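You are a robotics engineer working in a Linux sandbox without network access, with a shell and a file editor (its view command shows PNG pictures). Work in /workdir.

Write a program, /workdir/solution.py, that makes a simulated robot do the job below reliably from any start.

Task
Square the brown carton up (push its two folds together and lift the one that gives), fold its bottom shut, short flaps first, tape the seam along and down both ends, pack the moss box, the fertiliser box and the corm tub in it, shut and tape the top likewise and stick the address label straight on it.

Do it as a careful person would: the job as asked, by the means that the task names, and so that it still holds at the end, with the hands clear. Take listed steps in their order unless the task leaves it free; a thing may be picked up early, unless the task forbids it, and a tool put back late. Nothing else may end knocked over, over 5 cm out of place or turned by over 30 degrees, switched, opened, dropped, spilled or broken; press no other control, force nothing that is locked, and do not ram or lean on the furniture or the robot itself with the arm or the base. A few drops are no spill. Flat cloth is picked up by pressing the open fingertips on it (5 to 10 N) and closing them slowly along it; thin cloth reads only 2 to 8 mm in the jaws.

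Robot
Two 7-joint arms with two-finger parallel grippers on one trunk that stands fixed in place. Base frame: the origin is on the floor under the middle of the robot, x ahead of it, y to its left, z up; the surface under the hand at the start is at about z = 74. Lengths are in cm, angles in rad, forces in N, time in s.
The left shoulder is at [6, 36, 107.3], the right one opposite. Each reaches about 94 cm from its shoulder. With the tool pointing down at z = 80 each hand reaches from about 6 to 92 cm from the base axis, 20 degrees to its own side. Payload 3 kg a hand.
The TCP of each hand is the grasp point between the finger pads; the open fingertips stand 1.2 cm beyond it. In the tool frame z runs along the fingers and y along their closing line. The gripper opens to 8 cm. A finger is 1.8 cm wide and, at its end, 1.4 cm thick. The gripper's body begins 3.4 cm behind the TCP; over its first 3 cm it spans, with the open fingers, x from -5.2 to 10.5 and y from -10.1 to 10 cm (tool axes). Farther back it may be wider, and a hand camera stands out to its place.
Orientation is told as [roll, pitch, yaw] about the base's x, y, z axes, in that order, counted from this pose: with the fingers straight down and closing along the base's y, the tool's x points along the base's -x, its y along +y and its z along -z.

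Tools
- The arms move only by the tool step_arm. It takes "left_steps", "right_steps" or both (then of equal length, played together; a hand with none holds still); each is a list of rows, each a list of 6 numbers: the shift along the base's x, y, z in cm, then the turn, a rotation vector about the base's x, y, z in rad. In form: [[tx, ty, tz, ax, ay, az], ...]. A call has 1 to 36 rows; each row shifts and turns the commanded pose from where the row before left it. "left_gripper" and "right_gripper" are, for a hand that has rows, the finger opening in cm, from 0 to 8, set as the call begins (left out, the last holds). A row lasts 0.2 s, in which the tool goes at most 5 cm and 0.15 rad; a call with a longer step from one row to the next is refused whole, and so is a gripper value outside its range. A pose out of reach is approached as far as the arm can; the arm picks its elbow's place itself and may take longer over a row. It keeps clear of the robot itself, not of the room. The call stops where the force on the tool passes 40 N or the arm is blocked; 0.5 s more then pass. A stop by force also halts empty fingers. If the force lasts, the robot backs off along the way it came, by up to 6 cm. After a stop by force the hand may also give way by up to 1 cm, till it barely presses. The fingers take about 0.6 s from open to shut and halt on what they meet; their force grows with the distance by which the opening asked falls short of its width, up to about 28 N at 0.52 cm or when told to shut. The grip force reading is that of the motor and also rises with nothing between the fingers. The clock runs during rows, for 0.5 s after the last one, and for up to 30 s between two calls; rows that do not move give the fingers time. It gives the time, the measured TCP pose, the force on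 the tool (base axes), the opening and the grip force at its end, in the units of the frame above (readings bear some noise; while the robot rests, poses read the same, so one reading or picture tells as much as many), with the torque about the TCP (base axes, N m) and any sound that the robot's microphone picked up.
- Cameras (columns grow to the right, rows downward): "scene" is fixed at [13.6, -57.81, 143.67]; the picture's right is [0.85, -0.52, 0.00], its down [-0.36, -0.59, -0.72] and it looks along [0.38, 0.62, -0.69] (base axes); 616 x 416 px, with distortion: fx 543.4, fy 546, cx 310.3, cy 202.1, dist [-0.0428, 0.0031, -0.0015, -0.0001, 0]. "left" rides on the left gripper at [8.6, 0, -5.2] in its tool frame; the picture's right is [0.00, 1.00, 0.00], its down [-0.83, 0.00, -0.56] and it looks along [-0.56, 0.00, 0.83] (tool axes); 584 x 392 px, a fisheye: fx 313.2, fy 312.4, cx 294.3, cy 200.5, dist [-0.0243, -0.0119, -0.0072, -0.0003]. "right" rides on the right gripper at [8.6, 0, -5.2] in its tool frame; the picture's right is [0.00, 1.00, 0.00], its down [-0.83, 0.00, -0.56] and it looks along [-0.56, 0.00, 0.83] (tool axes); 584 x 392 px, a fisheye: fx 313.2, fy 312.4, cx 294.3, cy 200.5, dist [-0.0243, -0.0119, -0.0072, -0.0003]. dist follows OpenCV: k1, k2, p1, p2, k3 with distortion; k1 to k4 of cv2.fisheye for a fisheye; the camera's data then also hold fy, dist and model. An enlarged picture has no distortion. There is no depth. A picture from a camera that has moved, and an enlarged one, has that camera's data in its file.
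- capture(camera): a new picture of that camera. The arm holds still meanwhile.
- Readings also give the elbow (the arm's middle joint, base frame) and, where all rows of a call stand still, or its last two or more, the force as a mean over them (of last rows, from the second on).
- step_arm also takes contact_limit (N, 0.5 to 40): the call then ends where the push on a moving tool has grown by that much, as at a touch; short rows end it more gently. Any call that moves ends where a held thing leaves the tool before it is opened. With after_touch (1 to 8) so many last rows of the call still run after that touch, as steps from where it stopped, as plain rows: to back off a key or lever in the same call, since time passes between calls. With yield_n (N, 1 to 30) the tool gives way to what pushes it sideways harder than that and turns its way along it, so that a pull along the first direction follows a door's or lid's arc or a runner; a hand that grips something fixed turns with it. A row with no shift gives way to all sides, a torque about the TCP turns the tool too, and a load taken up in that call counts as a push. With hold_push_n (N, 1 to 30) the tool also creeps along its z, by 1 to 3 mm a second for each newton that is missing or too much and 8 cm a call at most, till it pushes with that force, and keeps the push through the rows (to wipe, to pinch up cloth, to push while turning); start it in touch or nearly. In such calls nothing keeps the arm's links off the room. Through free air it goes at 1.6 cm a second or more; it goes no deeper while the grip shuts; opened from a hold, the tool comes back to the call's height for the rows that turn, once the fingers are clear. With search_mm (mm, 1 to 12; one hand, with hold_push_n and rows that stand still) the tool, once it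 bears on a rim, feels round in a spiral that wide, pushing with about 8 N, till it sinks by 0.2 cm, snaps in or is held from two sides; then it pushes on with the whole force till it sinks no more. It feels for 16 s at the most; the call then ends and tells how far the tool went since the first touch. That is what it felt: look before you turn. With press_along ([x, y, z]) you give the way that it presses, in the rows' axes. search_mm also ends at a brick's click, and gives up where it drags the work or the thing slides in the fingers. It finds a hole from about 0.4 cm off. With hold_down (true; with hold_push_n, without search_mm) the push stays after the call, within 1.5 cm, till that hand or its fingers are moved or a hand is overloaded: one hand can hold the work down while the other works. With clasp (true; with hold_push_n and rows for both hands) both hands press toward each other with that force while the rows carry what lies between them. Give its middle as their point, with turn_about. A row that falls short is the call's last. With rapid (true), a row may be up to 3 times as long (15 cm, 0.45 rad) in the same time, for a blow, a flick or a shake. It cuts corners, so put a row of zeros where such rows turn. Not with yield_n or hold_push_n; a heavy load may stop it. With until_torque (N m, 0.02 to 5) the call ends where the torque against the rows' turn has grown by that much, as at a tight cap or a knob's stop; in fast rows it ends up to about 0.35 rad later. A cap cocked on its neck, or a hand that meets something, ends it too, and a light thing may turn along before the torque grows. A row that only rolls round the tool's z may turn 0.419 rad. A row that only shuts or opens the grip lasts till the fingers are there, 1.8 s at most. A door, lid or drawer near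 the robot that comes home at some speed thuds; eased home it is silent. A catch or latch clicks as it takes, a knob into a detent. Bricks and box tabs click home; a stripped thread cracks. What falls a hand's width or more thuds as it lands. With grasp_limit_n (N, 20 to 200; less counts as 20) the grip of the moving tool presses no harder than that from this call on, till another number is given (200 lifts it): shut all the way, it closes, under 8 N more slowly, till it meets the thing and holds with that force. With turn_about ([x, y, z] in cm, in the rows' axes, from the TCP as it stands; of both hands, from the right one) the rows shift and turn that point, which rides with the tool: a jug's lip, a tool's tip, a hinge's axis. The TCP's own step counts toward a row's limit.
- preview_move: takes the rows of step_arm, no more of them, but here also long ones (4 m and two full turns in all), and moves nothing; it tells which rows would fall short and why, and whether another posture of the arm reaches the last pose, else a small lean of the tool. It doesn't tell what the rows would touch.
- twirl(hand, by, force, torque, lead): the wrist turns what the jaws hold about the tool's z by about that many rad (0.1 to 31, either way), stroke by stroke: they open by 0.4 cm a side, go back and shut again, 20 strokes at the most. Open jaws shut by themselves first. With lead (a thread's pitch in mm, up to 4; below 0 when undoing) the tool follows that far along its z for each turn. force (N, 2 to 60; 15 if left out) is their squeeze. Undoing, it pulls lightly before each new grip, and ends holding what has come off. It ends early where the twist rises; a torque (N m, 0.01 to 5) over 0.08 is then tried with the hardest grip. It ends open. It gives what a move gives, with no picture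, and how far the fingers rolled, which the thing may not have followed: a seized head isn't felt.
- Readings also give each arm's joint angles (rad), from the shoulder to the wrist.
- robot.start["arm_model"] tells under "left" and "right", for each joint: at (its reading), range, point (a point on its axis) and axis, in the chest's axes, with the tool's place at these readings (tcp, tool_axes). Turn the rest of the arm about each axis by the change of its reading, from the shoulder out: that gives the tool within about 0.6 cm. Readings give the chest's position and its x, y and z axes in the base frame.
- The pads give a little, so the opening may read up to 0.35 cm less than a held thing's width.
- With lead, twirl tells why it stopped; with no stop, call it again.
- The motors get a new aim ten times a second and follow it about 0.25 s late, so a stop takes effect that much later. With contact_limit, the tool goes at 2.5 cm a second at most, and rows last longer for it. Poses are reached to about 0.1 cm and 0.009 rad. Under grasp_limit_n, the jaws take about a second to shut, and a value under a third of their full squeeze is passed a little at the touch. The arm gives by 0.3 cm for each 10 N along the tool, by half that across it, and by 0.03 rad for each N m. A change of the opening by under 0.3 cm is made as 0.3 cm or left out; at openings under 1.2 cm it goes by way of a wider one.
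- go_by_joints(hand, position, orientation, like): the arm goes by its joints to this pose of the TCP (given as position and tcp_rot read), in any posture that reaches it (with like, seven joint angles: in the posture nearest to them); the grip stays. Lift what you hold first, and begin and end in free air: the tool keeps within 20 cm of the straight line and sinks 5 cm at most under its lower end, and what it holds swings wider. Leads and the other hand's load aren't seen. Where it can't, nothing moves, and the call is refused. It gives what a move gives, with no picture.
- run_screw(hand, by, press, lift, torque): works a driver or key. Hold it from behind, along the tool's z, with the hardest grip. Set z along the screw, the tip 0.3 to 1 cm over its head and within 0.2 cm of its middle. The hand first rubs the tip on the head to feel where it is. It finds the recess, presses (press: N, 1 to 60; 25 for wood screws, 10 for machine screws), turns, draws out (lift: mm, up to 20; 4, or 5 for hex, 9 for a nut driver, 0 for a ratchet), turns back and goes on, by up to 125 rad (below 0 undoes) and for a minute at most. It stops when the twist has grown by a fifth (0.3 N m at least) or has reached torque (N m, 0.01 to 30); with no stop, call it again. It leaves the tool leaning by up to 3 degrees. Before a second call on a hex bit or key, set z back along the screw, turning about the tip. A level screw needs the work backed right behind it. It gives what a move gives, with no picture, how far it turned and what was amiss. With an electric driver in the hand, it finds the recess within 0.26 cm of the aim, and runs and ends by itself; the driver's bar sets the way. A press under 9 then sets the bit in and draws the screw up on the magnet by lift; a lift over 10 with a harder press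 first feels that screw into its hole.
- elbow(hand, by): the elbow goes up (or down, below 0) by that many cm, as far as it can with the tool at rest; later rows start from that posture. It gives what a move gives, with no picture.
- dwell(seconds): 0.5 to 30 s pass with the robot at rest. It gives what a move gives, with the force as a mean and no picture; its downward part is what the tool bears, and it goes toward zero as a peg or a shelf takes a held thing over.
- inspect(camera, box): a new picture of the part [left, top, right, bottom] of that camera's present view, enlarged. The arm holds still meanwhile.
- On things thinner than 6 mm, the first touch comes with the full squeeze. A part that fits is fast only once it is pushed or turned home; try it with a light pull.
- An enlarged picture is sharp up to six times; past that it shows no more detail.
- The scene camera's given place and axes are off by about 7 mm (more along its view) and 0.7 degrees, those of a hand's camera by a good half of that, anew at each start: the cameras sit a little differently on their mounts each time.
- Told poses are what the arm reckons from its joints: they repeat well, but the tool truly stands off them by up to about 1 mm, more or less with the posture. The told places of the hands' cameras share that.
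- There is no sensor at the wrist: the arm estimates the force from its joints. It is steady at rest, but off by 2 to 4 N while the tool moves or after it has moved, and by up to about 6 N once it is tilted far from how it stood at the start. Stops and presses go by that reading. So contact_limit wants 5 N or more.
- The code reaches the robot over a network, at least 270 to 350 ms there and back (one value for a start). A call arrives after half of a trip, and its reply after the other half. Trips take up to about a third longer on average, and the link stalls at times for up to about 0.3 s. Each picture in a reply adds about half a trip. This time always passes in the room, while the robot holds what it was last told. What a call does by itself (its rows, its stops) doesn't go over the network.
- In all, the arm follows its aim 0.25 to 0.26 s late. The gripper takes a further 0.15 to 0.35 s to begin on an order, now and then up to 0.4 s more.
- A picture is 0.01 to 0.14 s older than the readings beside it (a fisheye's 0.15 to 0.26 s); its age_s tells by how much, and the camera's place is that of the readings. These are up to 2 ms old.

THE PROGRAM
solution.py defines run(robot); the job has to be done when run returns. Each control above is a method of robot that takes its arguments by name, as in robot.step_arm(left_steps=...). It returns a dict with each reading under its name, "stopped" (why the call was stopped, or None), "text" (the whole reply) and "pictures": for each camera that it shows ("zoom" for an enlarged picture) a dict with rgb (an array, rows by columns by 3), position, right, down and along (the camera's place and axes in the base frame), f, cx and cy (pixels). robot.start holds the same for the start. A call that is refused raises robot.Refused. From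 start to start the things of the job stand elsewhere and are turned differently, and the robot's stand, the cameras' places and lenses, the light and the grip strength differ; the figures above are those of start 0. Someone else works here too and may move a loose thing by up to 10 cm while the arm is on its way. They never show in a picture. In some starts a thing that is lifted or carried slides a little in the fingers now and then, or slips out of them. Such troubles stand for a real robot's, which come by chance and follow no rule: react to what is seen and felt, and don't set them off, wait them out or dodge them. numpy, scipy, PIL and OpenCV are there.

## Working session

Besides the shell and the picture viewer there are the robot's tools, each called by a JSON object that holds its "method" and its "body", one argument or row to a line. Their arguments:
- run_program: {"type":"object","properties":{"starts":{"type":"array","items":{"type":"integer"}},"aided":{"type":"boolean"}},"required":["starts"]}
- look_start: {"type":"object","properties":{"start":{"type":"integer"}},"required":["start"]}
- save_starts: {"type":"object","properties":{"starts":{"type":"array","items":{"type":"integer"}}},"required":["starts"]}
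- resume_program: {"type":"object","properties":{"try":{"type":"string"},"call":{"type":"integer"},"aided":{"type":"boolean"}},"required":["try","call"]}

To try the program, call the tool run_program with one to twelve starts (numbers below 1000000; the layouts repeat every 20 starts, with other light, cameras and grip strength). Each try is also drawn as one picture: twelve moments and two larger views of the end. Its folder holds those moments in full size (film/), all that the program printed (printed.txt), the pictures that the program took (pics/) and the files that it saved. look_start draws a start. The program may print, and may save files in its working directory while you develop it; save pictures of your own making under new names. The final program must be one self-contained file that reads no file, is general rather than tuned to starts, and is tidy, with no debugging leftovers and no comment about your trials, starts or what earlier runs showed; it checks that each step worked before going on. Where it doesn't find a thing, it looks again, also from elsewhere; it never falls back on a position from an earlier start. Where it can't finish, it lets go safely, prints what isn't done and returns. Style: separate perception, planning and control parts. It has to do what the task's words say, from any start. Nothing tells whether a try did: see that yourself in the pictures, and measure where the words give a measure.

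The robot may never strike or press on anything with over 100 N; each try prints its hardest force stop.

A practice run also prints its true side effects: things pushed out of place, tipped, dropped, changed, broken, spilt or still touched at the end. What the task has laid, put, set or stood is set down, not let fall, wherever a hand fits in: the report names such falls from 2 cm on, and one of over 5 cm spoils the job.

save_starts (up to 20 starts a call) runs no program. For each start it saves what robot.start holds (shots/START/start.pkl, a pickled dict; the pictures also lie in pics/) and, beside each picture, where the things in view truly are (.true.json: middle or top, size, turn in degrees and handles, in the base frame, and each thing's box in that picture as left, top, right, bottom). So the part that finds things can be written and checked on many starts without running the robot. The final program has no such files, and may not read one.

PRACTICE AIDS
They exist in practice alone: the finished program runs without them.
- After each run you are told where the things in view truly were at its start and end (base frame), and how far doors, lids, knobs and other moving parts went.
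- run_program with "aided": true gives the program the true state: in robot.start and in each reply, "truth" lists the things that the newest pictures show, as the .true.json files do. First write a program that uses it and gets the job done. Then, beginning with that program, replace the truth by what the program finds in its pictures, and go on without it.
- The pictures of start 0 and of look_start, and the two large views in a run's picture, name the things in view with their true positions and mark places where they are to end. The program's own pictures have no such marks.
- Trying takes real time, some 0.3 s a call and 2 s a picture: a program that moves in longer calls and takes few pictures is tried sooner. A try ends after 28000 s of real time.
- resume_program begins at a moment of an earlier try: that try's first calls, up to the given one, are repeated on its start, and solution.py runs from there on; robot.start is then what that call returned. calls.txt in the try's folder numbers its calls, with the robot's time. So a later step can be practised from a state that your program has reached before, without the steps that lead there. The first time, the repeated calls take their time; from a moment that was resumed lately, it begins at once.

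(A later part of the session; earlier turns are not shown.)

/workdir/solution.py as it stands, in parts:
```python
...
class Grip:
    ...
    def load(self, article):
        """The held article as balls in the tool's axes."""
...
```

{"method": "run_program", "body": {
  "starts": [210,211,212,213,214,215,216,217,218,219]
}}

```text
start 210: the program ran to its end; ended at 1343 s after 545 calls; force stops 0; side effects: none; picture: runs/119_start210/film.png
truly, at the start (base frame, cm): brown carton middle [49.3, -2.5, 74.2], turned -106.0 degrees; moss box middle [50.3, 25.3, 76.0], turned -130.0 degrees; brown carton inside top [45.5, -1.4, 80.8], turned -106.0 degrees; fertiliser box middle [63.0, 21.7, 75.5], turned 89.0 degrees; corm tub middle [54.1, 14.9, 76.6], turned 19.0 degrees; address label middle [70.0, 21.9, 81.5], turned -79.0 degrees; carton leaflet middle [86.7, -9.4, 87.3], turned -89.0 degrees; brown carton back top flap middle [53.3, -17.2, 75.0], turned to 0.0 degrees (shut 90.0, open 0.0); brown carton front top flap middle [56.8, -4.7, 74.2], turned to 0.0 degrees (shut 90.0, open 0.0); brown carton left top flap middle [57.4, -1.2, 74.8], turned to 0.0 degrees (shut 90.0, open 0.0); green tape gun middle [56.7, -37.0, 76.9], turned 6.0 degrees; brown carton back wall middle [45.7, -15.0, 75.0], turned to 178.0 degrees (shut 90.0, open 0.0); brown carton left wall middle [50.2, 0.8, 74.8], turned to 2.0 degrees (shut 90.0, open 0.0); brown carton left bottom flap middle [43.0, 2.9, 74.8], turned to 0.0 degrees (shut 90.0, open 0.0); brown carton back bottom flap middle [38.1, -12.9, 75.0], turned to 0.0 degrees (shut 90.0, open 0.0); label feeder middle [74.0, 22.6, 77.7], turned -79.0 degrees
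truly, at the end (base frame, cm): brown carton middle [58.7, -9.1, 78.7], turned -100.0 degrees; address label middle [49.2, -7.5, 83.5], turned 170.0 degrees; square post middle [66.7, -54.5, 83.2], turned -90.0 degrees; square post middle [73.3, -54.5, 83.2], turned -90.0 degrees; seedling pot middle [58.0, -54.5, 78.0], turned -170.0 degrees; seedling pot middle [49.5, -54.5, 78.0], turned 170.0 degrees; light module middle [44.6, -60.2, 74.9], turned 90.0 degrees; post holder middle [70.0, -54.5, 75.4], turned -90.0 degrees; lamp base middle [59.5, -74.0, 75.9], turned -90.0 degrees; green tape gun middle [56.7, -36.9, 76.9], turned 5.0 degrees; pot saucer middle [47.5, -74.0, 75.7], turned -90.0 degrees; lamp bar middle [70.5, -74.0, 74.7], turned -90.0 degrees; brown carton left top flap middle [53.4, -1.2, 82.9], turned to 89.9 degrees (shut 90.0, open 0.0); brown carton left wall middle [53.9, 2.1, 78.7], turned to 90.0 degrees (shut 90.0, open 0.0); lamp leaflet middle [88.9, -74.0, 87.3], turned -90.0 degrees; brown carton back top flap middle [48.8, -7.3, 83.3], turned to 90.3 degrees (shut 90.0, open 0.0)
truly, parts that move: brown carton back top flap turns from 90 (shut) to 0 (open) degrees: 0 at the start, -98.7 to 90.4 on the way, 90.3 at the end; brown carton front top flap turns from 90 (shut) to 0 (open) degrees: 0 at the start, -100.4 to 90.4 on the way, 90.2 at the end; brown carton left top flap turns from 90 (shut) to 0 (open) degrees: 0 at the start, -4.5 to 115.8 on the way, 89.9 at the end; brown carton back wall turns from 90 (shut) to 0 (open) degrees: 178 at the start, 45.1 to 178 on the way, 90 at the end; brown carton left wall turns from 90 (shut) to 0 (open) degrees: 2 at the start, 2 to 134.9 on the way, 90 at the end; brown carton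 left bottom flap turns from 90 (shut) to 0 (open) degrees: 0 at the start, -4.4 to 133.8 on the way, 89.6 at the end; brown carton back bottom flap turns from 90 (shut) to 0 (open) degrees: 0 at the start, -0.8 to 90.4 on the way, 90 at the end; brown carton front bottom flap turns from 90 (shut) to 0 (open) degrees: 0 at the start, -0.3 to 90.4 on the way, 90 at the end
The job is done.

start 211: the program ran to its end; ended at 1481 s after 633 calls; force stops 0; side effects: none; picture: runs/119_start211/film.png
truly, at the start (base frame, cm): brown carton middle [52.1, -9.2, 74.2], turned -88.0 degrees; moss box middle [44.0, 16.6, 76.0], turned 12.0 degrees; brown carton inside top [48.2, -9.4, 80.8], turned -88.0 degrees; fertiliser box middle [56.5, 11.8, 75.5], turned -96.0 degrees; corm tub middle [45.4, 6.5, 76.6], turned -26.0 degrees; address label middle [66.3, 11.2, 81.5], turned -83.0 degrees; label feeder middle [70.3, 11.7, 77.7], turned -83.0 degrees; brown carton back top flap middle [60.6, -21.9, 75.0], turned to 0.0 degrees (shut 90.0, open 0.0); brown carton right top flap middle [60.3, -25.4, 74.4], turned to -0.0 degrees (shut 90.0, open 0.0); brown carton back wall middle [52.7, -22.2, 75.0], turned to 178.0 degrees (shut 90.0, open 0.0); brown carton right wall middle [52.9, -25.7, 74.4], turned to 2.0 degrees (shut 90.0, open 0.0); brown carton front top flap middle [60.0, -8.9, 74.2], turned to 0.0 degrees (shut 90.0, open 0.0); brown carton left top flap middle [59.5, -5.4, 74.8], turned to 0.0 degrees (shut 90.0, open 0.0); brown carton left wall middle [52.0, -5.7, 74.8], turned to 2.0 degrees (shut 90.0, open 0.0); brown carton back bottom flap middle [44.8, -22.6, 75.0], turned to 0.0 degrees (shut 90.0, open 0.0); brown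 carton right bottom flap middle [45.4, -26.0, 74.4], turned to -0.0 degrees (shut 90.0, open 0.0)
truly, at the end (base frame, cm): brown carton middle [59.7, -18.7, 78.7], turned -102.0 degrees; address label middle [50.0, -16.6, 83.5], turned 168.0 degrees; square post middle [66.7, -64.5, 83.2], turned -90.0 degrees; square post middle [73.3, -64.5, 83.2], turned -90.0 degrees; seedling pot middle [58.0, -64.5, 78.0], turned -170.0 degrees; seedling pot middle [49.5, -64.5, 78.0], turned 170.0 degrees; green tape gun middle [59.9, -46.6, 76.9], turned -1.0 degrees; post holder middle [70.0, -64.5, 75.4], turned -90.0 degrees; light module middle [44.6, -70.2, 74.9], turned 90.0 degrees; brown carton right top flap middle [51.7, -24.1, 82.9], turned to 89.9 degrees (shut 90.0, open 0.0); brown carton right wall middle [51.0, -27.3, 78.7], turned to 89.5 degrees (shut 90.0, open 0.0); lamp base middle [59.5, -84.0, 75.9], turned -90.0 degrees; brown carton left top flap middle [54.6, -10.7, 82.9], turned to 89.9 degrees (shut 90.0, open 0.0); pot saucer middle [47.5, -84.0, 75.7], turned -90.0 degrees; brown carton left wall middle [55.2, -7.4, 78.7], turned to 89.5 degrees (shut 90.0, open 0.0); lamp bar middle [70.5, -84.0, 74.7], turned -90.0 degrees
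truly, parts that move: brown carton back top flap turns from 90 (shut) to 0 (open) degrees: 0 at the start, -98.5 to 90.4 on the way, 90.3 at the end; brown carton right top flap turns from 90 (shut) to 0 (open) degrees: -0 at the start, -0 to 99 on the way, 89.9 at the end; brown carton back wall turns from 90 (shut) to 0 (open) degrees: 178 at the start, 45.1 to 178 on the way, 90.5 at the end; brown carton right wall turns from 90 (shut) to 0 (open) degrees: 2 at the start, 2 to 134.9 on the way, 89.5 at the end; brown carton front top flap turns from 90 (shut) to 0 (open) degrees: 0 at the start, -97.5 to 90.4 on the way, 90.2 at the end; brown carton left top flap turns from 90 (shut) to 0 (open) degrees: 0 at the start, -4.4 to 115.8 on the way, 89.9 at the end; brown carton left wall turns from 90 (shut) to 0 (open) degrees: 2 at the start, 2 to 134.9 on the way, 89.5 at the end; brown carton back bottom flap turns from 90 (shut) to 0 (open) degrees: 0 at the start, -1.2 to 90.4 on the way, 90 at the end
Trouble while trying to pack the moss box: a move was stopped: stopped in row 3 (left hand): the held thing left the tool; the commanded pose is now the measured one.
Trouble while trying to pack the fertiliser box: a move was stopped: stopped in row 3 (left hand): the held thing left the tool; the commanded pose is now the measured one.
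The job is done.

start 212: the program ran to its end; ended at 1293 s after 522 calls; force stops 0; side effects: none; picture: runs/119_start212/film.png
truly, at the start (base frame, cm): brown carton middle [51.5, -12.3, 74.2], turned -95.0 degrees; moss box middle [56.0, 15.7, 76.0], turned -64.0 degrees; brown carton inside top [47.5, -12.0, 80.8], turned -95.0 degrees; fertiliser box middle [53.2, 4.5, 75.5], turned 119.0 degrees; corm tub middle [44.0, 13.1, 76.6], turned 51.0 degrees; address label middle [65.7, 11.3, 81.5], turned -88.0 degrees; brown carton back top flap middle [58.3, -25.9, 75.0], turned to 0.0 degrees (shut 90.0, open 0.0); brown carton back wall middle [50.4, -25.3, 75.0], turned to 178.0 degrees (shut 90.0, open 0.0); brown carton right top flap middle [57.6, -29.4, 74.4], turned to -0.0 degrees (shut 90.0, open 0.0); brown carton front top flap middle [59.3, -13.0, 74.2], turned to 0.0 degrees (shut 90.0, open 0.0); brown carton right wall middle [50.2, -28.8, 74.4], turned to 2.0 degrees (shut 90.0, open 0.0); brown carton left top flap middle [59.2, -9.4, 74.8], turned to 0.0 degrees (shut 90.0, open 0.0); brown carton left wall middle [51.8, -8.8, 74.8], turned to 2.0 degrees (shut 90.0, open 0.0); brown carton back bottom flap middle [42.6, -24.7, 75.0], turned to 0.0 degrees (shut 90.0, open 0.0); brown carton right bottom flap middle [42.7, -28.2, 74.4], turned to -0.0 degrees (shut 90.0, open 0.0); brown carton front bottom flap middle [43.6, -11.7, 74.2], turned to 0.0 degrees (shut 90.0, open 0.0)
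truly, at the end (base frame, cm): brown carton middle [59.3, -15.1, 78.7], turned -102.0 degrees; address label middle [49.7, -13.5, 83.5], turned 168.0 degrees; square post middle [66.7, -64.5, 83.2], turned -90.0 degrees; square post middle [73.3, -64.5, 83.2], turned -90.0 degrees; seedling pot middle [58.0, -64.5, 78.0], turned -170.0 degrees; seedling pot middle [49.5, -64.5, 78.0], turned 170.0 degrees; green tape gun middle [57.0, -42.9, 76.9], turned -2.0 degrees; post holder middle [70.0, -64.5, 75.4], turned -90.0 degrees; light module middle [44.6, -70.2, 74.9], turned 90.0 degrees; brown carton left top flap middle [54.1, -7.0, 82.9], turned to 90.0 degrees (shut 90.0, open 0.0); lamp base middle [59.5, -84.0, 75.9], turned -90.0 degrees; pot saucer middle [47.5, -84.0, 75.7], turned -90.0 degrees; brown carton left wall middle [54.8, -3.8, 78.7], turned to 89.4 degrees (shut 90.0, open 0.0); brown carton back top flap middle [49.4, -13.1, 83.3], turned to 90.3 degrees (shut 90.0, open 0.0); lamp bar middle [70.5, -84.0, 74.7], turned -90.0 degrees; brown carton right top flap middle [51.3, -20.5, 82.9], turned to 90.0 degrees (shut 90.0, open 0.0)
truly, parts that move: brown carton back top flap turns from 90 (shut) to 0 (open) degrees: 0 at the start, -97.5 to 90.5 on the way, 90.3 at the end; brown carton back wall turns from 90 (shut) to 0 (open) degrees: 178 at the start, 45.1 to 178 on the way, 90.6 at the end; brown carton right top flap turns from 90 (shut) to 0 (open) degrees: -0 at the start, -0 to 99.1 on the way, 90 at the end; brown carton front top flap turns from 90 (shut) to 0 (open) degrees: 0 at the start, -100.1 to 90.4 on the way, 90.2 at the end; brown carton right wall turns from 90 (shut) to 0 (open) degrees: 2 at the start, 2 to 134.9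 on the way, 89.4 at the end; brown carton left top flap turns from 90 (shut) to 0 (open) degrees: 0 at the start, -4.4 to 114.1 on the way, 90 at the end; brown carton left wall turns from 90 (shut) to 0 (open) degrees: 2 at the start, 2 to 134.9 on the way, 89.4 at the end; brown carton back bottom flap turns from 90 (shut) to 0 (open) degrees: 0 at the start, 0 to 90.4 on the way, 90 at the end
The job is done.

start 213: the program ran to its end; ended at 1201 s after 503 calls; force stops 0; side effects: none; picture: runs/119_start213/film.png
truly, at the start (base frame, cm): brown carton middle [63.2, -15.1, 74.2], turned -114.0 degrees; moss box middle [45.6, 11.8, 76.0], turned 103.0 degrees; brown carton inside top [59.6, -13.5, 80.8], turned -114.0 degrees; fertiliser box middle [54.6, 5.8, 75.5], turned 86.0 degrees; corm tub middle [46.7, -4.7, 76.6], turned -19.0 degrees; address label middle [67.6, 7.2, 81.5], turned -84.0 degrees; brown carton back wall middle [57.8, -27.0, 75.0], turned to 178.0 degrees (shut 90.0, open 0.0); brown carton back bottom flap middle [50.6, -23.7, 75.0], turned to 0.0 degrees (shut 90.0, open 0.0); brown carton back top flap middle [65.0, -30.2, 75.0], turned to 0.0 degrees (shut 90.0, open 0.0); green tape gun middle [58.1, -51.9, 76.9], turned 14.0 degrees; brown carton front bottom flap middle [56.0, -11.9, 74.2], turned to 0.0 degrees (shut 90.0, open 0.0); brown carton front top flap middle [70.3, -18.4, 74.2], turned to 0.0 degrees (shut 90.0, open 0.0); brown carton left wall middle [64.6, -11.9, 74.8], turned to 2.0 degrees (shut 90.0, open 0.0); brown carton left bottom flap middle [57.8, -8.8, 74.8], turned to 0.0 degrees (shut 90.0, open 0.0); brown carton left top flap middle [71.4, -15.0, 74.8], turned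 to 0.0 degrees (shut 90.0, open 0.0); label feeder middle [71.5, 7.6, 77.7], turned -84.0 degrees
truly, at the end (base frame, cm): brown carton middle [58.9, -18.6, 78.7], turned -104.0 degrees; address label middle [49.3, -16.2, 83.5], turned 166.0 degrees; square post middle [66.7, -69.5, 83.2], turned -90.0 degrees; green tape gun middle [58.2, -51.8, 76.9], turned 14.0 degrees; square post middle [73.3, -69.5, 83.2], turned -90.0 degrees; seedling pot middle [58.0, -69.5, 78.0], turned -170.0 degrees; seedling pot middle [49.5, -69.5, 78.0], turned 170.0 degrees; post holder middle [70.0, -69.5, 75.4], turned -90.0 degrees; light module middle [44.6, -75.2, 74.9], turned 90.0 degrees; brown carton right top flap middle [50.6, -23.9, 82.9], turned to 90.0 degrees (shut 90.0, open 0.0); brown carton right wall middle [50.0, -27.2, 78.7], turned to 87.7 degrees (shut 90.0, open 0.0); brown carton left top flap middle [54.0, -10.6, 82.9], turned to 90.0 degrees (shut 90.0, open 0.0); brown carton left wall middle [54.7, -7.4, 78.7], turned to 87.7 degrees (shut 90.0, open 0.0); brown carton back top flap middle [49.0, -16.7, 83.3], turned to 90.3 degrees (shut 90.0, open 0.0)
truly, parts that move: brown carton back wall turns from 90 (shut) to 0 (open) degrees: 178 at the start, 45 to 178 on the way, 92.3 at the end; brown carton back bottom flap turns from 90 (shut) to 0 (open) degrees: 0 at the start, -2 to 90.4 on the way, 90 at the end; brown carton back top flap turns from 90 (shut) to 0 (open) degrees: 0 at the start, -98.2 to 90.4 on the way, 90.3 at the end; brown carton front bottom flap turns from 90 (shut) to 0 (open) degrees: 0 at the start, -0.2 to 90.4 on the way, 90 at the end; brown carton front top flap turns from 90 (shut) to 0 (open) degrees: 0 at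 the start, -101.1 to 90.4 on the way, 90.2 at the end; brown carton left wall turns from 90 (shut) to 0 (open) degrees: 2 at the start, 2 to 135 on the way, 87.7 at the end; brown carton left bottom flap turns from 90 (shut) to 0 (open) degrees: 0 at the start, -4.4 to 134.1 on the way, 89.6 at the end; brown carton left top flap turns from 90 (shut) to 0 (open) degrees: 0 at the start, -4.4 to 112.7 on the way, 90 at the end
The job is done.

start 214: the program ran to its end; ended at 1506 s after 656 calls; force stops 1, the hardest at 40 N; side effects: none; picture: runs/119_start214/film.png
truly, at the start (base frame, cm): brown carton middle [37.9, -23.9, 74.2], turned -55.0 degrees; moss box middle [31.7, 4.7, 76.0], turned -91.0 degrees; brown carton inside top [34.6, -26.2, 80.8], turned -55.0 degrees; fertiliser box middle [43.8, 6.3, 75.5], turned 71.0 degrees; corm tub middle [32.1, -3.0, 76.6], turned -58.0 degrees; address label middle [51.1, -1.9, 81.5], turned -90.0 degrees; label feeder middle [55.1, -1.9, 77.7], turned -90.0 degrees; brown carton back wall middle [45.3, -34.6, 75.0], turned to 178.0 degrees (shut 90.0, open 0.0); brown carton back bottom flap middle [38.8, -39.1, 75.0], turned to 0.0 degrees (shut 90.0, open 0.0); brown carton right bottom flap middle [41.2, -41.8, 74.4], turned to -0.0 degrees (shut 90.0, open 0.0); green tape gun middle [43.7, -53.6, 76.9], turned 14.0 degrees; brown carton back top flap middle [51.8, -30.1, 75.0], turned to 0.0 degrees (shut 90.0, open 0.0); brown carton front bottom flap middle [31.4, -28.4, 74.2], turned to 0.0 degrees (shut 90.0, open 0.0); brown carton front top flap middle [44.4, -19.4, 74.2], turned to 0.0 degrees (shut 90.0, open 0.0); brown carton left wall middle [35.9, -21.0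, 74.8], turned to 2.0 degrees (shut 90.0, open 0.0); brown carton left bottom flap middle [29.7, -25.3, 74.8], turned to 0.0 degrees (shut 90.0, open 0.0)
truly, at the end (base frame, cm): brown carton middle [55.3, -26.6, 78.7], turned -100.0 degrees; address label middle [45.7, -25.4, 83.5], turned 171.0 degrees; square post middle [58.3, -74.5, 83.2], turned -90.0 degrees; square post middle [51.7, -74.5, 83.2], turned -90.0 degrees; green tape gun middle [43.8, -53.5, 76.9], turned 14.0 degrees; brown carton right top flap middle [47.6, -32.3, 82.9], turned to 90.0 degrees (shut 90.0, open 0.0); post holder middle [55.0, -74.5, 75.4], turned -90.0 degrees; brown carton right wall middle [47.0, -35.5, 78.7], turned to 89.7 degrees (shut 90.0, open 0.0); seedling pot middle [43.0, -74.5, 78.0], turned -170.0 degrees; label feeder middle [55.0, -1.9, 77.7], turned -90.0 degrees; brown carton front top flap middle [52.1, -26.0, 83.3], turned to 90.2 degrees (shut 90.0, open 0.0); brown carton left top flap middle [49.9, -18.7, 82.9], turned to 90.0 degrees (shut 90.0, open 0.0); seedling pot middle [34.5, -74.5, 78.0], turned 170.0 degrees; brown carton back top flap middle [45.4, -25.0, 83.3], turned to 90.3 degrees (shut 90.0, open 0.0); brown carton left wall middle [50.4, -15.4, 78.7], turned to 89.7 degrees (shut 90.0, open 0.0); carton leaflet middle [75.7, -26.8, 87.3], turned -100.0 degrees
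truly, parts that move: brown carton back wall turns from 90 (shut) to 0 (open) degrees: 178 at the start, 45.3 to 178 on the way, 90.3 at the end; brown carton back bottom flap turns from 90 (shut) to 0 (open) degrees: 0 at the start, -1.2 to 90.4 on the way, 90 at the end; brown carton right bottom flap turns from 90 (shut) to 0 (open) degrees: -0 at the start, -0 to 134.1 on the way, 89.6 at the end; brown carton back top flap turns from 90 (shut) to 0 (open) degrees: 0 at the start, -98.3 to 90.4 on the way, 90.3 at the end; brown carton front bottom flap turns from 90 (shut) to 0 (open) degrees: 0 at the start, 0 to 90.4 on the way, 90 at the end; brown carton front top flap turns from 90 (shut) to 0 (open) degrees: 0 at the start, -99.6 to 90.4 on the way, 90.2 at the end; brown carton left wall turns from 90 (shut) to 0 (open) degrees: 2 at the start, 2 to 134.7 on the way, 89.7 at the end; brown carton left bottom flap turns from 90 (shut) to 0 (open) degrees: 0 at the start, -4.5 to 134.1 on the way, 89.6 at the end
Trouble while trying to square the carton: a move was stopped: stopped in row 3 (left hand): the force on the tool passed its limit at 40 N (the readings are from after the stop); the commanded pose is now the measured one.
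The job is done.

start 215: the program ran to its end; ended at 1299 s after 541 calls; force stops 0; side effects: none; picture: runs/119_start215/film.png
truly, at the start (base frame, cm): brown carton middle [47.0, -15.7, 74.2], turned -91.0 degrees; moss box middle [40.9, 11.3, 76.0], turned 112.0 degrees; brown carton inside top [43.0, -15.7, 80.8], turned -91.0 degrees; fertiliser box middle [39.6, 2.1, 75.5], turned 29.0 degrees; corm tub middle [29.9, 3.0, 76.6], turned 123.0 degrees; address label middle [50.2, 7.8, 81.5], turned -89.0 degrees; label feeder middle [54.2, 7.8, 77.7], turned -89.0 degrees; brown carton back wall middle [46.7, -28.7, 75.0], turned to 178.0 degrees (shut 90.0, open 0.0); brown carton back top flap middle [54.6, -28.9, 75.0], turned to 0.0 degrees (shut 90.0, open 0.0); brown carton back bottom flap middle [38.8, -28.6, 75.0], turned to 0.0 degrees (shut 90.0, open 0.0); brown carton left wall middle [47.1, -12.2, 74.8], turned to 2.0 degrees (shut 90.0, open 0.0); brown carton right wall middle [46.6, -32.3, 74.4], turned to 2.0 degrees (shut 90.0, open 0.0); brown carton front top flap middle [54.9, -15.9, 74.2], turned to 0.0 degrees (shut 90.0, open 0.0); brown carton front bottom flap middle [39.1, -15.6, 74.2], turned to 0.0 degrees (shut 90.0, open 0.0); brown carton left top flap middle [54.6, -12.4, 74.8], turned to 0.0 degrees (shut 90.0, open 0.0); brown carton right top flap middle [54.1, -32.4, 74.4], turned to -0.0 degrees (shut 90.0, open 0.0)
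truly, at the end (base frame, cm): brown carton middle [56.1, -19.4, 78.7], turned -104.0 degrees; address label middle [46.6, -17.4, 83.5], turned 166.0 degrees; square post middle [58.3, -69.5, 83.2], turned -90.0 degrees; square post middle [51.7, -69.5, 83.2], turned -90.0 degrees; green tape gun middle [45.0, -49.0, 76.9], turned 21.0 degrees; post holder middle [55.0, -69.5, 75.4], turned -90.0 degrees; seedling pot middle [43.0, -69.5, 78.0], turned -170.0 degrees; label feeder middle [54.2, 7.8, 77.7], turned -89.0 degrees; seedling pot middle [34.5, -69.5, 78.0], turned 170.0 degrees; brown carton left top flap middle [51.3, -11.3, 82.9], turned to 89.9 degrees (shut 90.0, open 0.0); brown carton right top flap middle [47.7, -24.6, 82.9], turned to 89.9 degrees (shut 90.0, open 0.0); brown carton right wall middle [47.0, -27.8, 78.7], turned to 87.8 degrees (shut 90.0, open 0.0); brown carton left wall middle [52.0, -8.1, 78.7], turned to 87.8 degrees (shut 90.0, open 0.0); lamp leaflet middle [73.9, -89.0, 87.3], turned -90.0 degrees; brown carton back top flap middle [46.2, -17.4, 83.3], turned to 90.3 degrees (shut 90.0, open 0.0)
truly, parts that move: brown carton back wall turns from 90 (shut) to 0 (open) degrees: 178 at the start, 45.1 to 178 on the way, 92.2 at the end; brown carton back top flap turns from 90 (shut) to 0 (open) degrees: 0 at the start, -98.9 to 90.4 on the way, 90.3 at the end; brown carton back bottom flap turns from 90 (shut) to 0 (open) degrees: 0 at the start, -1.5 to 90.4 on the way, 90 at the end; brown carton left wall turns from 90 (shut) to 0 (open) degrees: 2 at the start, 2 to 134.9 on the way, 87.8 at the end; brown carton right wall turns from 90 (shut) to 0 (open) degrees: 2 at the start, 2 to 134.9 on the way, 87.8 at the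 end; brown carton front top flap turns from 90 (shut) to 0 (open) degrees: 0 at the start, -99 to 90.4 on the way, 90.2 at the end; brown carton front bottom flap turns from 90 (shut) to 0 (open) degrees: 0 at the start, 0 to 90.4 on the way, 90 at the end; brown carton left top flap turns from 90 (shut) to 0 (open) degrees: 0 at the start, -4.5 to 116.1 on the way, 89.9 at the end
Trouble while trying to pack the fertiliser box: a move was stopped: stopped in row 3 (left hand): the held thing left the tool; the commanded pose is now the measured one.
The job is done.

start 216: the program ran to its end; ended at 1313 s after 533 calls; force stops 0; side effects: none; picture: runs/119_start216/film.png
truly, at the start (base frame, cm): brown carton middle [46.3, -8.7, 74.2], turned -107.0 degrees; moss box middle [50.7, 20.8, 76.0], turned -178.0 degrees; brown carton inside top [42.5, -7.6, 80.8], turned -107.0 degrees; fertiliser box middle [50.4, 8.2, 75.5], turned 41.0 degrees; corm tub middle [40.1, 19.6, 76.6], turned 119.0 degrees; address label middle [63.3, 18.0, 81.5], turned -85.0 degrees; label feeder middle [67.3, 18.3, 77.7], turned -85.0 degrees; carton leaflet middle [80.7, -12.3, 87.3], turned -92.0 degrees; brown carton back top flap middle [50.1, -23.4, 75.0], turned to 0.0 degrees (shut 90.0, open 0.0); brown carton front top flap middle [53.9, -11.0, 74.2], turned to 0.0 degrees (shut 90.0, open 0.0); brown carton left top flap middle [54.5, -7.5, 74.8], turned to 0.0 degrees (shut 90.0, open 0.0); brown carton right top flap middle [48.7, -26.7, 74.4], turned to -0.0 degrees (shut 90.0, open 0.0); brown carton back wall middle [42.6, -21.1, 75.0], turned to 178.0 degrees (shut 90.0, open 0.0); brown carton left wall middle [47.3, -5.3, 74.8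], turned to 2.0 degrees (shut 90.0, open 0.0); brown carton right wall middle [41.5, -24.5, 74.4], turned to 2.0 degrees (shut 90.0, open 0.0); green tape gun middle [51.8, -42.9, 76.9], turned 2.0 degrees
truly, at the end (base frame, cm): brown carton middle [57.6, -14.6, 78.7], turned -102.0 degrees; address label middle [47.8, -13.1, 83.5], turned 168.0 degrees; square post middle [61.7, -59.5, 83.2], turned -90.0 degrees; square post middle [68.3, -59.5, 83.2], turned -90.0 degrees; seedling pot middle [53.0, -59.5, 78.0], turned -170.0 degrees; seedling pot middle [44.5, -59.5, 78.0], turned 170.0 degrees; post holder middle [65.0, -59.5, 75.4], turned -90.0 degrees; green tape gun middle [51.9, -42.9, 76.9], turned 2.0 degrees; light module middle [39.6, -65.2, 74.9], turned 90.0 degrees; lamp base middle [54.5, -79.0, 75.9], turned -90.0 degrees; lamp bar middle [65.5, -79.0, 74.7], turned -90.0 degrees; brown carton left top flap middle [52.5, -6.6, 82.9], turned to 89.9 degrees (shut 90.0, open 0.0); pot saucer middle [42.5, -79.0, 75.7], turned -90.0 degrees; lamp leaflet middle [83.9, -79.0, 87.3], turned -90.0 degrees; brown carton left wall middle [53.1, -3.4, 78.7], turned to 89.0 degrees (shut 90.0, open 0.0); brown carton back top flap middle [47.7, -12.8, 83.3], turned to 90.3 degrees (shut 90.0, open 0.0)
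truly, parts that move: brown carton back top flap turns from 90 (shut) to 0 (open) degrees: 0 at the start, -98.3 to 90.4 on the way, 90.3 at the end; brown carton front top flap turns from 90 (shut) to 0 (open) degrees: 0 at the start, -100.4 to 90.4 on the way, 90.2 at the end; brown carton left top flap turns from 90 (shut) to 0 (open) degrees: 0 at the start, -4.4 to 115.1 on the way, 89.9 at the end; brown carton right top flap turns from 90 (shut) to 0 (open) degrees: -0 at the start, -0 to 99.1 on the way, 89.9 at the end; brown carton back wall turns from 90 (shut) to 0 (open) degrees: 178 at the start, 45.2 to 178 on the way, 91 at the end; brown carton left wall turns from 90 (shut) to 0 (open) degrees: 2 at the start, 2 to 134.8 on the way, 89 at the end; brown carton right wall turns from 90 (shut) to 0 (open) degrees: 2 at the start, 2 to 134.8 on the way, 89 at the end; brown carton right bottom flap turns from 90 (shut) to 0 (open) degrees: -0 at the start, -0 to 134.6 on the way, 89.6 at the end
Trouble while trying to tape the bottom: a move was stopped: stopped (right hand): the held thing left the tool; the commanded pose is now the measured one.
The job is done.

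start 217: the program ran to its end; ended at 1314 s after 544 calls; force stops 0; side effects: none; picture: runs/119_start217/film.png
truly, at the start (base frame, cm): brown carton middle [45.9, -1.3, 74.2], turned -43.0 degrees; moss box middle [35.9, 25.7, 76.0], turned -84.0 degrees; brown carton inside top [43.2, -4.2, 80.8], turned -43.0 degrees; fertiliser box middle [47.2, 24.3, 75.5], turned 87.0 degrees; corm tub middle [36.7, 15.6, 76.6], turned 102.0 degrees; address label middle [53.8, 18.8, 81.5], turned -90.0 degrees; label feeder middle [57.8, 18.9, 77.7], turned -90.0 degrees; brown carton back bottom flap middle [50.0, -15.9, 75.0], turned to 0.0 degrees (shut 90.0, open 0.0); brown carton back wall middle [55.4, -10.1, 75.0], turned to 178.0 degrees (shut 90.0, open 0.0); brown carton right bottom flap middle [52.8, -18.0, 74.4], turned to -0.0 degrees (shut 90.0, open 0.0); brown carton front bottom flap middle [40.5, -7.0, 74.2], turned to 0.0 degrees (shut 90.0, open 0.0); brown carton back top flap middle [60.7, -4.4, 75.0], turned to 0.0 degrees (shut 90.0, open 0.0); brown carton left bottom flap middle [38.2, -4.4, 74.8], turned to 0.0 degrees (shut 90.0, open 0.0); brown carton left wall middle [43.3, 1.1, 74.8], turned to 2.0 degrees (shut 90.0, open 0.0); green tape gun middle [51.4, -36.3, 76.9], turned -1.0 degrees; brown carton front top flap middle [51.2, 4.5, 74.2], turned to 0.0 degrees (shut 90.0, open 0.0)
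truly, at the end (base frame, cm): brown carton middle [58.2, -7.5, 78.7], turned -100.0 degrees; address label middle [48.4, -5.8, 83.5], turned 170.0 degrees; square post middle [56.7, -54.5, 83.2], turned -90.0 degrees; square post middle [63.3, -54.5, 83.2], turned -90.0 degrees; seedling pot middle [48.0, -54.5, 78.0], turned -170.0 degrees; post holder middle [60.0, -54.5, 75.4], turned -90.0 degrees; seedling pot middle [39.5, -54.5, 78.0], turned 170.0 degrees; lamp bar middle [60.5, -74.0, 74.7], turned -90.0 degrees; lamp leaflet middle [78.9, -74.0, 87.3], turned -90.0 degrees; lamp base middle [49.5, -74.0, 75.9], turned -90.0 degrees; green tape gun middle [51.5, -36.0, 76.9], turned -1.0 degrees; light module middle [34.6, -60.2, 74.9], turned 90.0 degrees; label feeder middle [57.8, 18.9, 77.7], turned -90.0 degrees; pot saucer middle [37.5, -74.0, 75.7], turned -90.0 degrees; brown carton left top flap middle [52.9, 0.5, 82.9], turned to 89.9 degrees (shut 90.0, open 0.0); brown carton left wall middle [53.5, 3.8, 78.7], turned to 89.8 degrees (shut 90.0, open 0.0)
truly, parts that move: brown carton back bottom flap turns from 90 (shut) to 0 (open) degrees: 0 at the start, -1.2 to 90.4 on the way, 90 at the end; brown carton back wall turns from 90 (shut) to 0 (open) degrees: 178 at the start, 45.2 to 178 on the way, 90.2 at the end; brown carton right bottom flap turns from 90 (shut) to 0 (open) degrees: -0 at the start, -0 to 134 on the way, 89.6 at the end; brown carton front bottom flap turns from 90 (shut) to 0 (open) degrees: 0 at the start, 0 to 90.4 on the way, 90 at the end; brown carton back top flap turns from 90 (shut) to 0 (open) degrees: 0 at the start, -98.4 to 90.4 on the way, 90.3 at the end; brown carton left bottom flap turns from 90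 (shut) to 0 (open) degrees: 0 at the start, -4.3 to 133.7 on the way, 89.6 at the end; brown carton left wall turns from 90 (shut) to 0 (open) degrees: 2 at the start, 2 to 134.8 on the way, 89.8 at the end; brown carton front top flap turns from 90 (shut) to 0 (open) degrees: 0 at the start, -99.5 to 90.4 on the way, 90.2 at the end
The job is done.

start 218: the program ran to its end; ended at 1258 s after 535 calls; force stops 0; side effects: none; picture: runs/119_start218/film.png
truly, at the start (base frame, cm): brown carton middle [37.1, -14.3, 74.2], turned -75.0 degrees; moss box middle [31.6, 9.0, 76.0], turned -79.0 degrees; brown carton inside top [33.3, -15.4, 80.8], turned -75.0 degrees; fertiliser box middle [36.9, 1.1, 75.5], turned -7.0 degrees; corm tub middle [46.1, 2.6, 76.6], turned 83.0 degrees; address label middle [53.8, 8.3, 81.5], turned -92.0 degrees; carton leaflet middle [76.7, -24.7, 87.3], turned -81.0 degrees; brown carton back top flap middle [48.2, -24.8, 75.0], turned to 0.0 degrees (shut 90.0, open 0.0); brown carton back wall middle [40.6, -26.8, 75.0], turned to 178.0 degrees (shut 90.0, open 0.0); label feeder middle [57.8, 8.1, 77.7], turned -92.0 degrees; green tape gun middle [43.6, -53.6, 76.9], turned -18.0 degrees; brown carton front top flap middle [44.7, -12.2, 74.2], turned to 0.0 degrees (shut 90.0, open 0.0); brown carton back bottom flap middle [32.9, -28.9, 75.0], turned to 0.0 degrees (shut 90.0, open 0.0); brown carton left top flap middle [43.4, -9.0, 74.8], turned to 0.0 degrees (shut 90.0, open 0.0); square post middle [58.3, -69.5, 83.2], turned -90.0 degrees; square post middle [51.7, -69.5, 83.2], turned -90.0 degrees
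truly, at the end (base frame, cm): brown carton middle [52.5, -23.2, 78.7], turned -108.0 degrees; address label middle [42.8, -20.5, 83.5], turned 162.0 degrees; square post middle [58.3, -69.5, 83.2], turned -90.0 degrees; square post middle [51.7, -69.5, 83.2], turned -90.0 degrees; green tape gun middle [43.6, -53.6, 76.9], turned -18.0 degrees; post holder middle [55.0, -69.5, 75.4], turned -90.0 degrees; seedling pot middle [43.0, -69.5, 78.0], turned -170.0 degrees; label feeder middle [57.8, 8.1, 77.7], turned -92.0 degrees; seedling pot middle [34.5, -69.5, 78.0], turned 170.0 degrees; brown carton right top flap middle [43.8, -27.8, 82.9], turned to 89.9 degrees (shut 90.0, open 0.0); brown carton left top flap middle [48.3, -14.8, 82.9], turned to 89.9 degrees (shut 90.0, open 0.0); brown carton right wall middle [42.9, -30.9, 78.7], turned to 88.2 degrees (shut 90.0, open 0.0); brown carton left wall middle [49.2, -11.6, 78.7], turned to 88.2 degrees (shut 90.0, open 0.0); brown carton back top flap middle [42.8, -20.4, 83.3], turned to 90.3 degrees (shut 90.0, open 0.0); brown carton front top flap middle [49.3, -22.1, 83.3], turned to 90.2 degrees (shut 90.0, open 0.0); lamp leaflet middle [73.9, -89.0, 87.3], turned -90.0 degrees
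truly, parts that move: brown carton back top flap turns from 90 (shut) to 0 (open) degrees: 0 at the start, -97.4 to 90.4 on the way, 90.3 at the end; brown carton back wall turns from 90 (shut) to 0 (open) degrees: 178 at the start, 45.1 to 178 on the way, 91.8 at the end; brown carton front top flap turns from 90 (shut) to 0 (open) degrees: 0 at the start, -99.7 to 90.4 on the way, 90.2 at the end; brown carton back bottom flap turns from 90 (shut) to 0 (open) degrees: 0 at the start, -0.1 to 90.4 on the way, 90 at the end; brown carton left top flap turns from 90 (shut) to 0 (open) degrees: 0 at the start, -4.4 to 113.2 on the way, 89.9 at the end; brown carton front bottom flap turns from 90 (shut) to 0 (open) degrees: 0 at the start, -0.1 to 90.4 on the way, 90 at the end; brown carton left wall turns from 90 (shut) to 0 (open) degrees: 2 at the start, 2 to 134.9 on the way, 88.2 at the end; brown carton left bottom flap turns from 90 (shut) to 0 (open) degrees: 0 at the start, -4.4 to 134.3 on the way, 89.6 at the end
The job is done.

start 219: the program ran to its end; ended at 1354 s after 544 calls; force stops 0; side effects: none; picture: runs/119_start219/film.png
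truly, at the start (base frame, cm): brown carton middle [54.5, -12.5, 74.2], turned -89.0 degrees; moss box middle [44.6, 6.3, 76.0], turned -68.0 degrees; brown carton inside top [50.5, -12.6, 80.8], turned -89.0 degrees; fertiliser box middle [55.1, 5.8, 75.5], turned -96.0 degrees; corm tub middle [37.6, -10.2, 76.6], turned -108.0 degrees; address label middle [62.1, 8.6, 81.5], turned -101.0 degrees; label feeder middle [66.1, 7.8, 77.7], turned -101.0 degrees; green tape gun middle [54.0, -43.3, 76.9], turned 17.0 degrees; brown carton right wall middle [54.8, -29.1, 74.4], turned to 2.0 degrees (shut 90.0, open 0.0); brown carton back wall middle [54.7, -25.5, 75.0], turned to 178.0 degrees (shut 90.0, open 0.0); brown carton right bottom flap middle [47.3, -29.2, 74.4], turned to -0.0 degrees (shut 90.0, open 0.0); brown carton back bottom flap middle [46.9, -25.7, 75.0], turned to 0.0 degrees (shut 90.0, open 0.0); brown carton back top flap middle [62.6, -25.4, 75.0], turned to 0.0 degrees (shut 90.0, open 0.0); brown carton left wall middle [54.4, -9.0, 74.8], turned to 2.0 degrees (shut 90.0, open 0.0); brown carton left top flap middle [61.9, -8.9, 74.8], turned to 0.0 degrees (shut 90.0, open 0.0); brown carton left bottom flap middle [46.9, -9.2, 74.8], turned to 0.0 degrees (shut 90.0, open 0.0)
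truly, at the end (base frame, cm): brown carton middle [58.0, -14.8, 78.7], turned -102.0 degrees; address label middle [48.2, -12.5, 83.5], turned 168.0 degrees; square post middle [61.7, -69.5, 83.2], turned -90.0 degrees; square post middle [68.3, -69.5, 83.2], turned -90.0 degrees; seedling pot middle [53.0, -69.5, 78.0], turned -170.0 degrees; green tape gun middle [54.1, -43.2, 76.9], turned 16.0 degrees; seedling pot middle [44.5, -69.5, 78.0], turned 170.0 degrees; post holder middle [65.0, -69.5, 75.4], turned -90.0 degrees; light module middle [39.6, -75.2, 74.9], turned 90.0 degrees; brown carton left top flap middle [53.0, -6.8, 82.9], turned to 89.9 degrees (shut 90.0, open 0.0); brown carton left wall middle [53.6, -3.5, 78.7], turned to 89.0 degrees (shut 90.0, open 0.0); brown carton back top flap middle [48.1, -12.8, 83.3], turned to 90.3 degrees (shut 90.0, open 0.0)
truly, parts that move: brown carton right wall turns from 90 (shut) to 0 (open) degrees: 2 at the start, 2 to 135 on the way, 89 at the end; brown carton back wall turns from 90 (shut) to 0 (open) degrees: 178 at the start, 45 to 178 on the way, 91 at the end; brown carton right bottom flap turns from 90 (shut) to 0 (open) degrees: -0 at the start, -0 to 134.3 on the way, 89.6 at the end; brown carton back bottom flap turns from 90 (shut) to 0 (open) degrees: 0 at the start, -0.7 to 90.4 on the way, 90 at the end; brown carton back top flap turns from 90 (shut) to 0 (open) degrees: 0 at the start, -98 to 90.4 on the way, 90.3 at the end; brown carton left wall turns from 90 (shut) to 0 (open) degrees: 2 at the start, 2 to 135 on the way, 89 at the end; brown carton left top flap turns from 90 (shut) to 0 (open) degrees: 0 at the start, -4.4 to 115.7 on the way, 89.9 at the end; brown carton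 left bottom flap turns from 90 (shut) to 0 (open) degrees: 0 at the start, -4.3 to 134.1 on the way, 89.6 at the end
The job is done.
```

```bash
cd /workdir && cat /tmp/fin.py | head -20; cat /tmp/packed.py | head -30; python3 /tmp/fin.py runs/119_* && cp /tmp/a.png /tmp/fin119.png; python3 /tmp/packed.py runs/119_* && cp /tmp/a.png /tmp/packed119.png
```

```text
import sys,glob,cv2,numpy as np
rows=[]
for d in sys.argv[1:]:
    fs=sorted(glob.glob('/workdir/runs/%s/pics/*.png'%d))[-4:]
    ims=[]
    for f in (fs[0],fs[2]):
        im=cv2.imread(f)[90:310,172:412]
        im=np.clip(im*1.25,0,255).astype(np.uint8)
        ims.append(im)
    im=np.hstack(ims); cv2.putText(im,d[-3:],(4,16),0,0.55,(255,255,255),2); rows.append(im)
while len(rows)%3: rows.append(rows[0]*0)
cv2.imwrite('/tmp/a.png',np.vstack([np.hstack(rows[i:i+3]) for i in range(0,len(rows),3)]))
import sys,glob,cv2,json,numpy as np
rows=[]
for d in sys.argv[1:]:
    fs=sorted(glob.glob('/workdir/runs/%s/pics/*_left.png'%d))
    pick=[f for f in fs if abs(json.load(open(f[:-3]+'json'))['position'][2]-105.2)<0.8 and abs(json.load(open(f[:-3]+'json'))['along'][2]+0.83)<0.02]
    im=cv2.imread(pick[-1])[40:280,152:432]
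    im=np.clip(im*1.35,0,255).astype(np.uint8); cv2.putText(im,d[-3:],(4,16),0,0.55,(255,255,255),2); rows.append(im)
while len(rows)%5: rows.append(rows[0]*0)
cv2.imwrite('/tmp/a.png',np.vstack([np.hstack(rows[i:i+5]) for i in range(0,len(rows),5)]))Traceback (most recent call last):
  File "/tmp/fin.py", line 6, in <module>
    for f in (fs[0],fs[2]):
              ~~^^^
IndexError: list index out of range
Traceback (most recent call last):
  File "/tmp/packed.py", line 6, in <module>
    im=cv2.imread(pick[-1])[40:280,152:432]
                  ~~~~^^^^
IndexError: list index out of range
```

View /tmp/fin119.png

```text
The path /tmp/fin119.png does not exist. Please provide a valid path.
```

View /tmp/packed119.png

```text
The path /tmp/packed119.png does not exist. Please provide a valid path.
```

```bash
cd /workdir/runs && python3 /tmp/fin.py 119_* && cp /tmp/a.png /tmp/fin119.png; python3 /tmp/packed.py 119_* && cp /tmp/a.png /tmp/packed119.png
```

```text
(no output)
```

View /tmp/fin119.png

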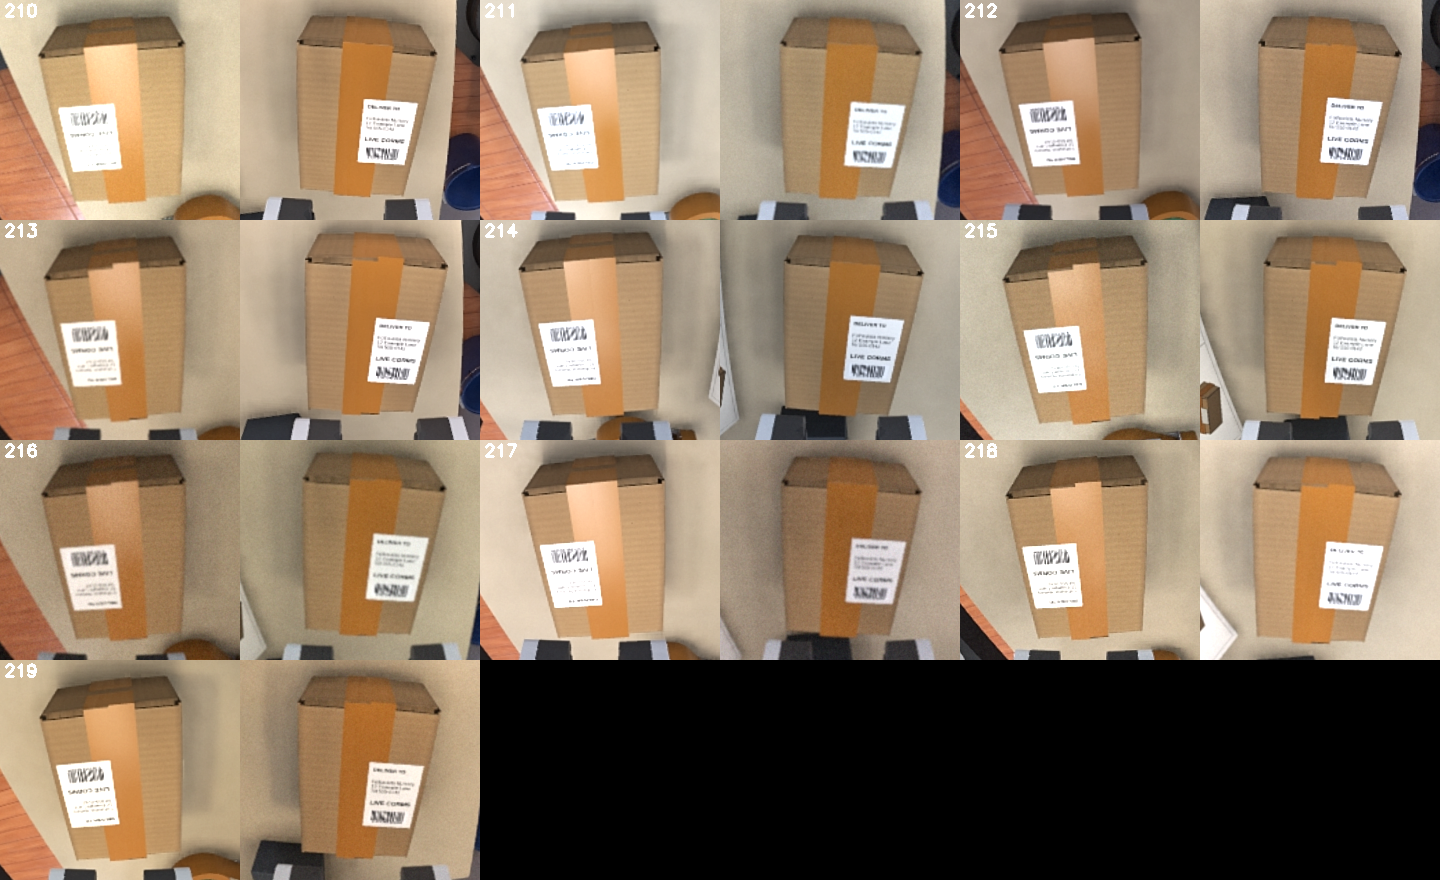

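View /tmp/packed119.png

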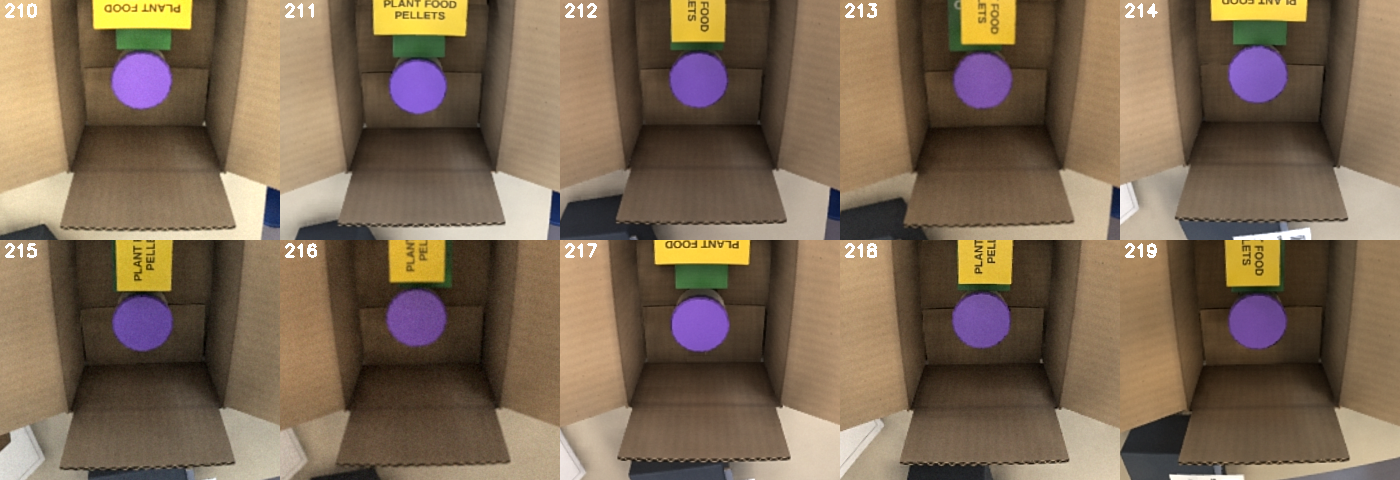

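```bash
cd /workdir/runs && cat > /tmp/bottom.py <<'EOF'
import sys,glob,cv2,json,numpy as np
rows=[]
for d in sys.argv[1:]:
    fs=sorted(glob.glob('/workdir/runs/%s/pics/*_left.png'%d)+glob.glob('/workdir/runs/%s/pics/*_right.png'%d))
    J=[json.load(open(f[:-3]+'json')) for f in fs]
    hi=[i for i,j in enumerate(J) if abs(j['position'][2]-117.3)<0.8 and abs(j['along'][2]+0.848)<0.02]
    four=[fs[i] for i in hi[-4:]]
    ims=[np.clip(cv2.imread(f)[50:310,172:412]*1.25,0,255).astype(np.uint8) for f in (four[0],four[2])]
    im=np.hstack(ims); cv2.putText(im,d[-3:],(4,16),0,0.55,(255,255,255),2); rows.append(im)
while len(rows)%3: rows.append(rows[0]*0)
cv2.imwrite('/tmp/a.png',np.vstack([np.hstack(rows[i:i+3]) for i in range(0,len(rows),3)]))
EOF
python3 /tmp/bottom.py 119_*; cmp /workdir/solution.py /workdir/bak/final_119.py && echo same; grep -n "open(\|import \|truth\|pickle\|imwrite" /workdir/solution.py | head -20
```

```text
same
7:import math
8:from contextlib import suppress
9:from dataclasses import dataclass, field, replace
10:from functools import partial
11:from itertools import permutations, product
13:import cv2
14:import numpy as np
15:from scipy.optimize import least_squares
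16:from scipy.spatial.transform import Rotation
```

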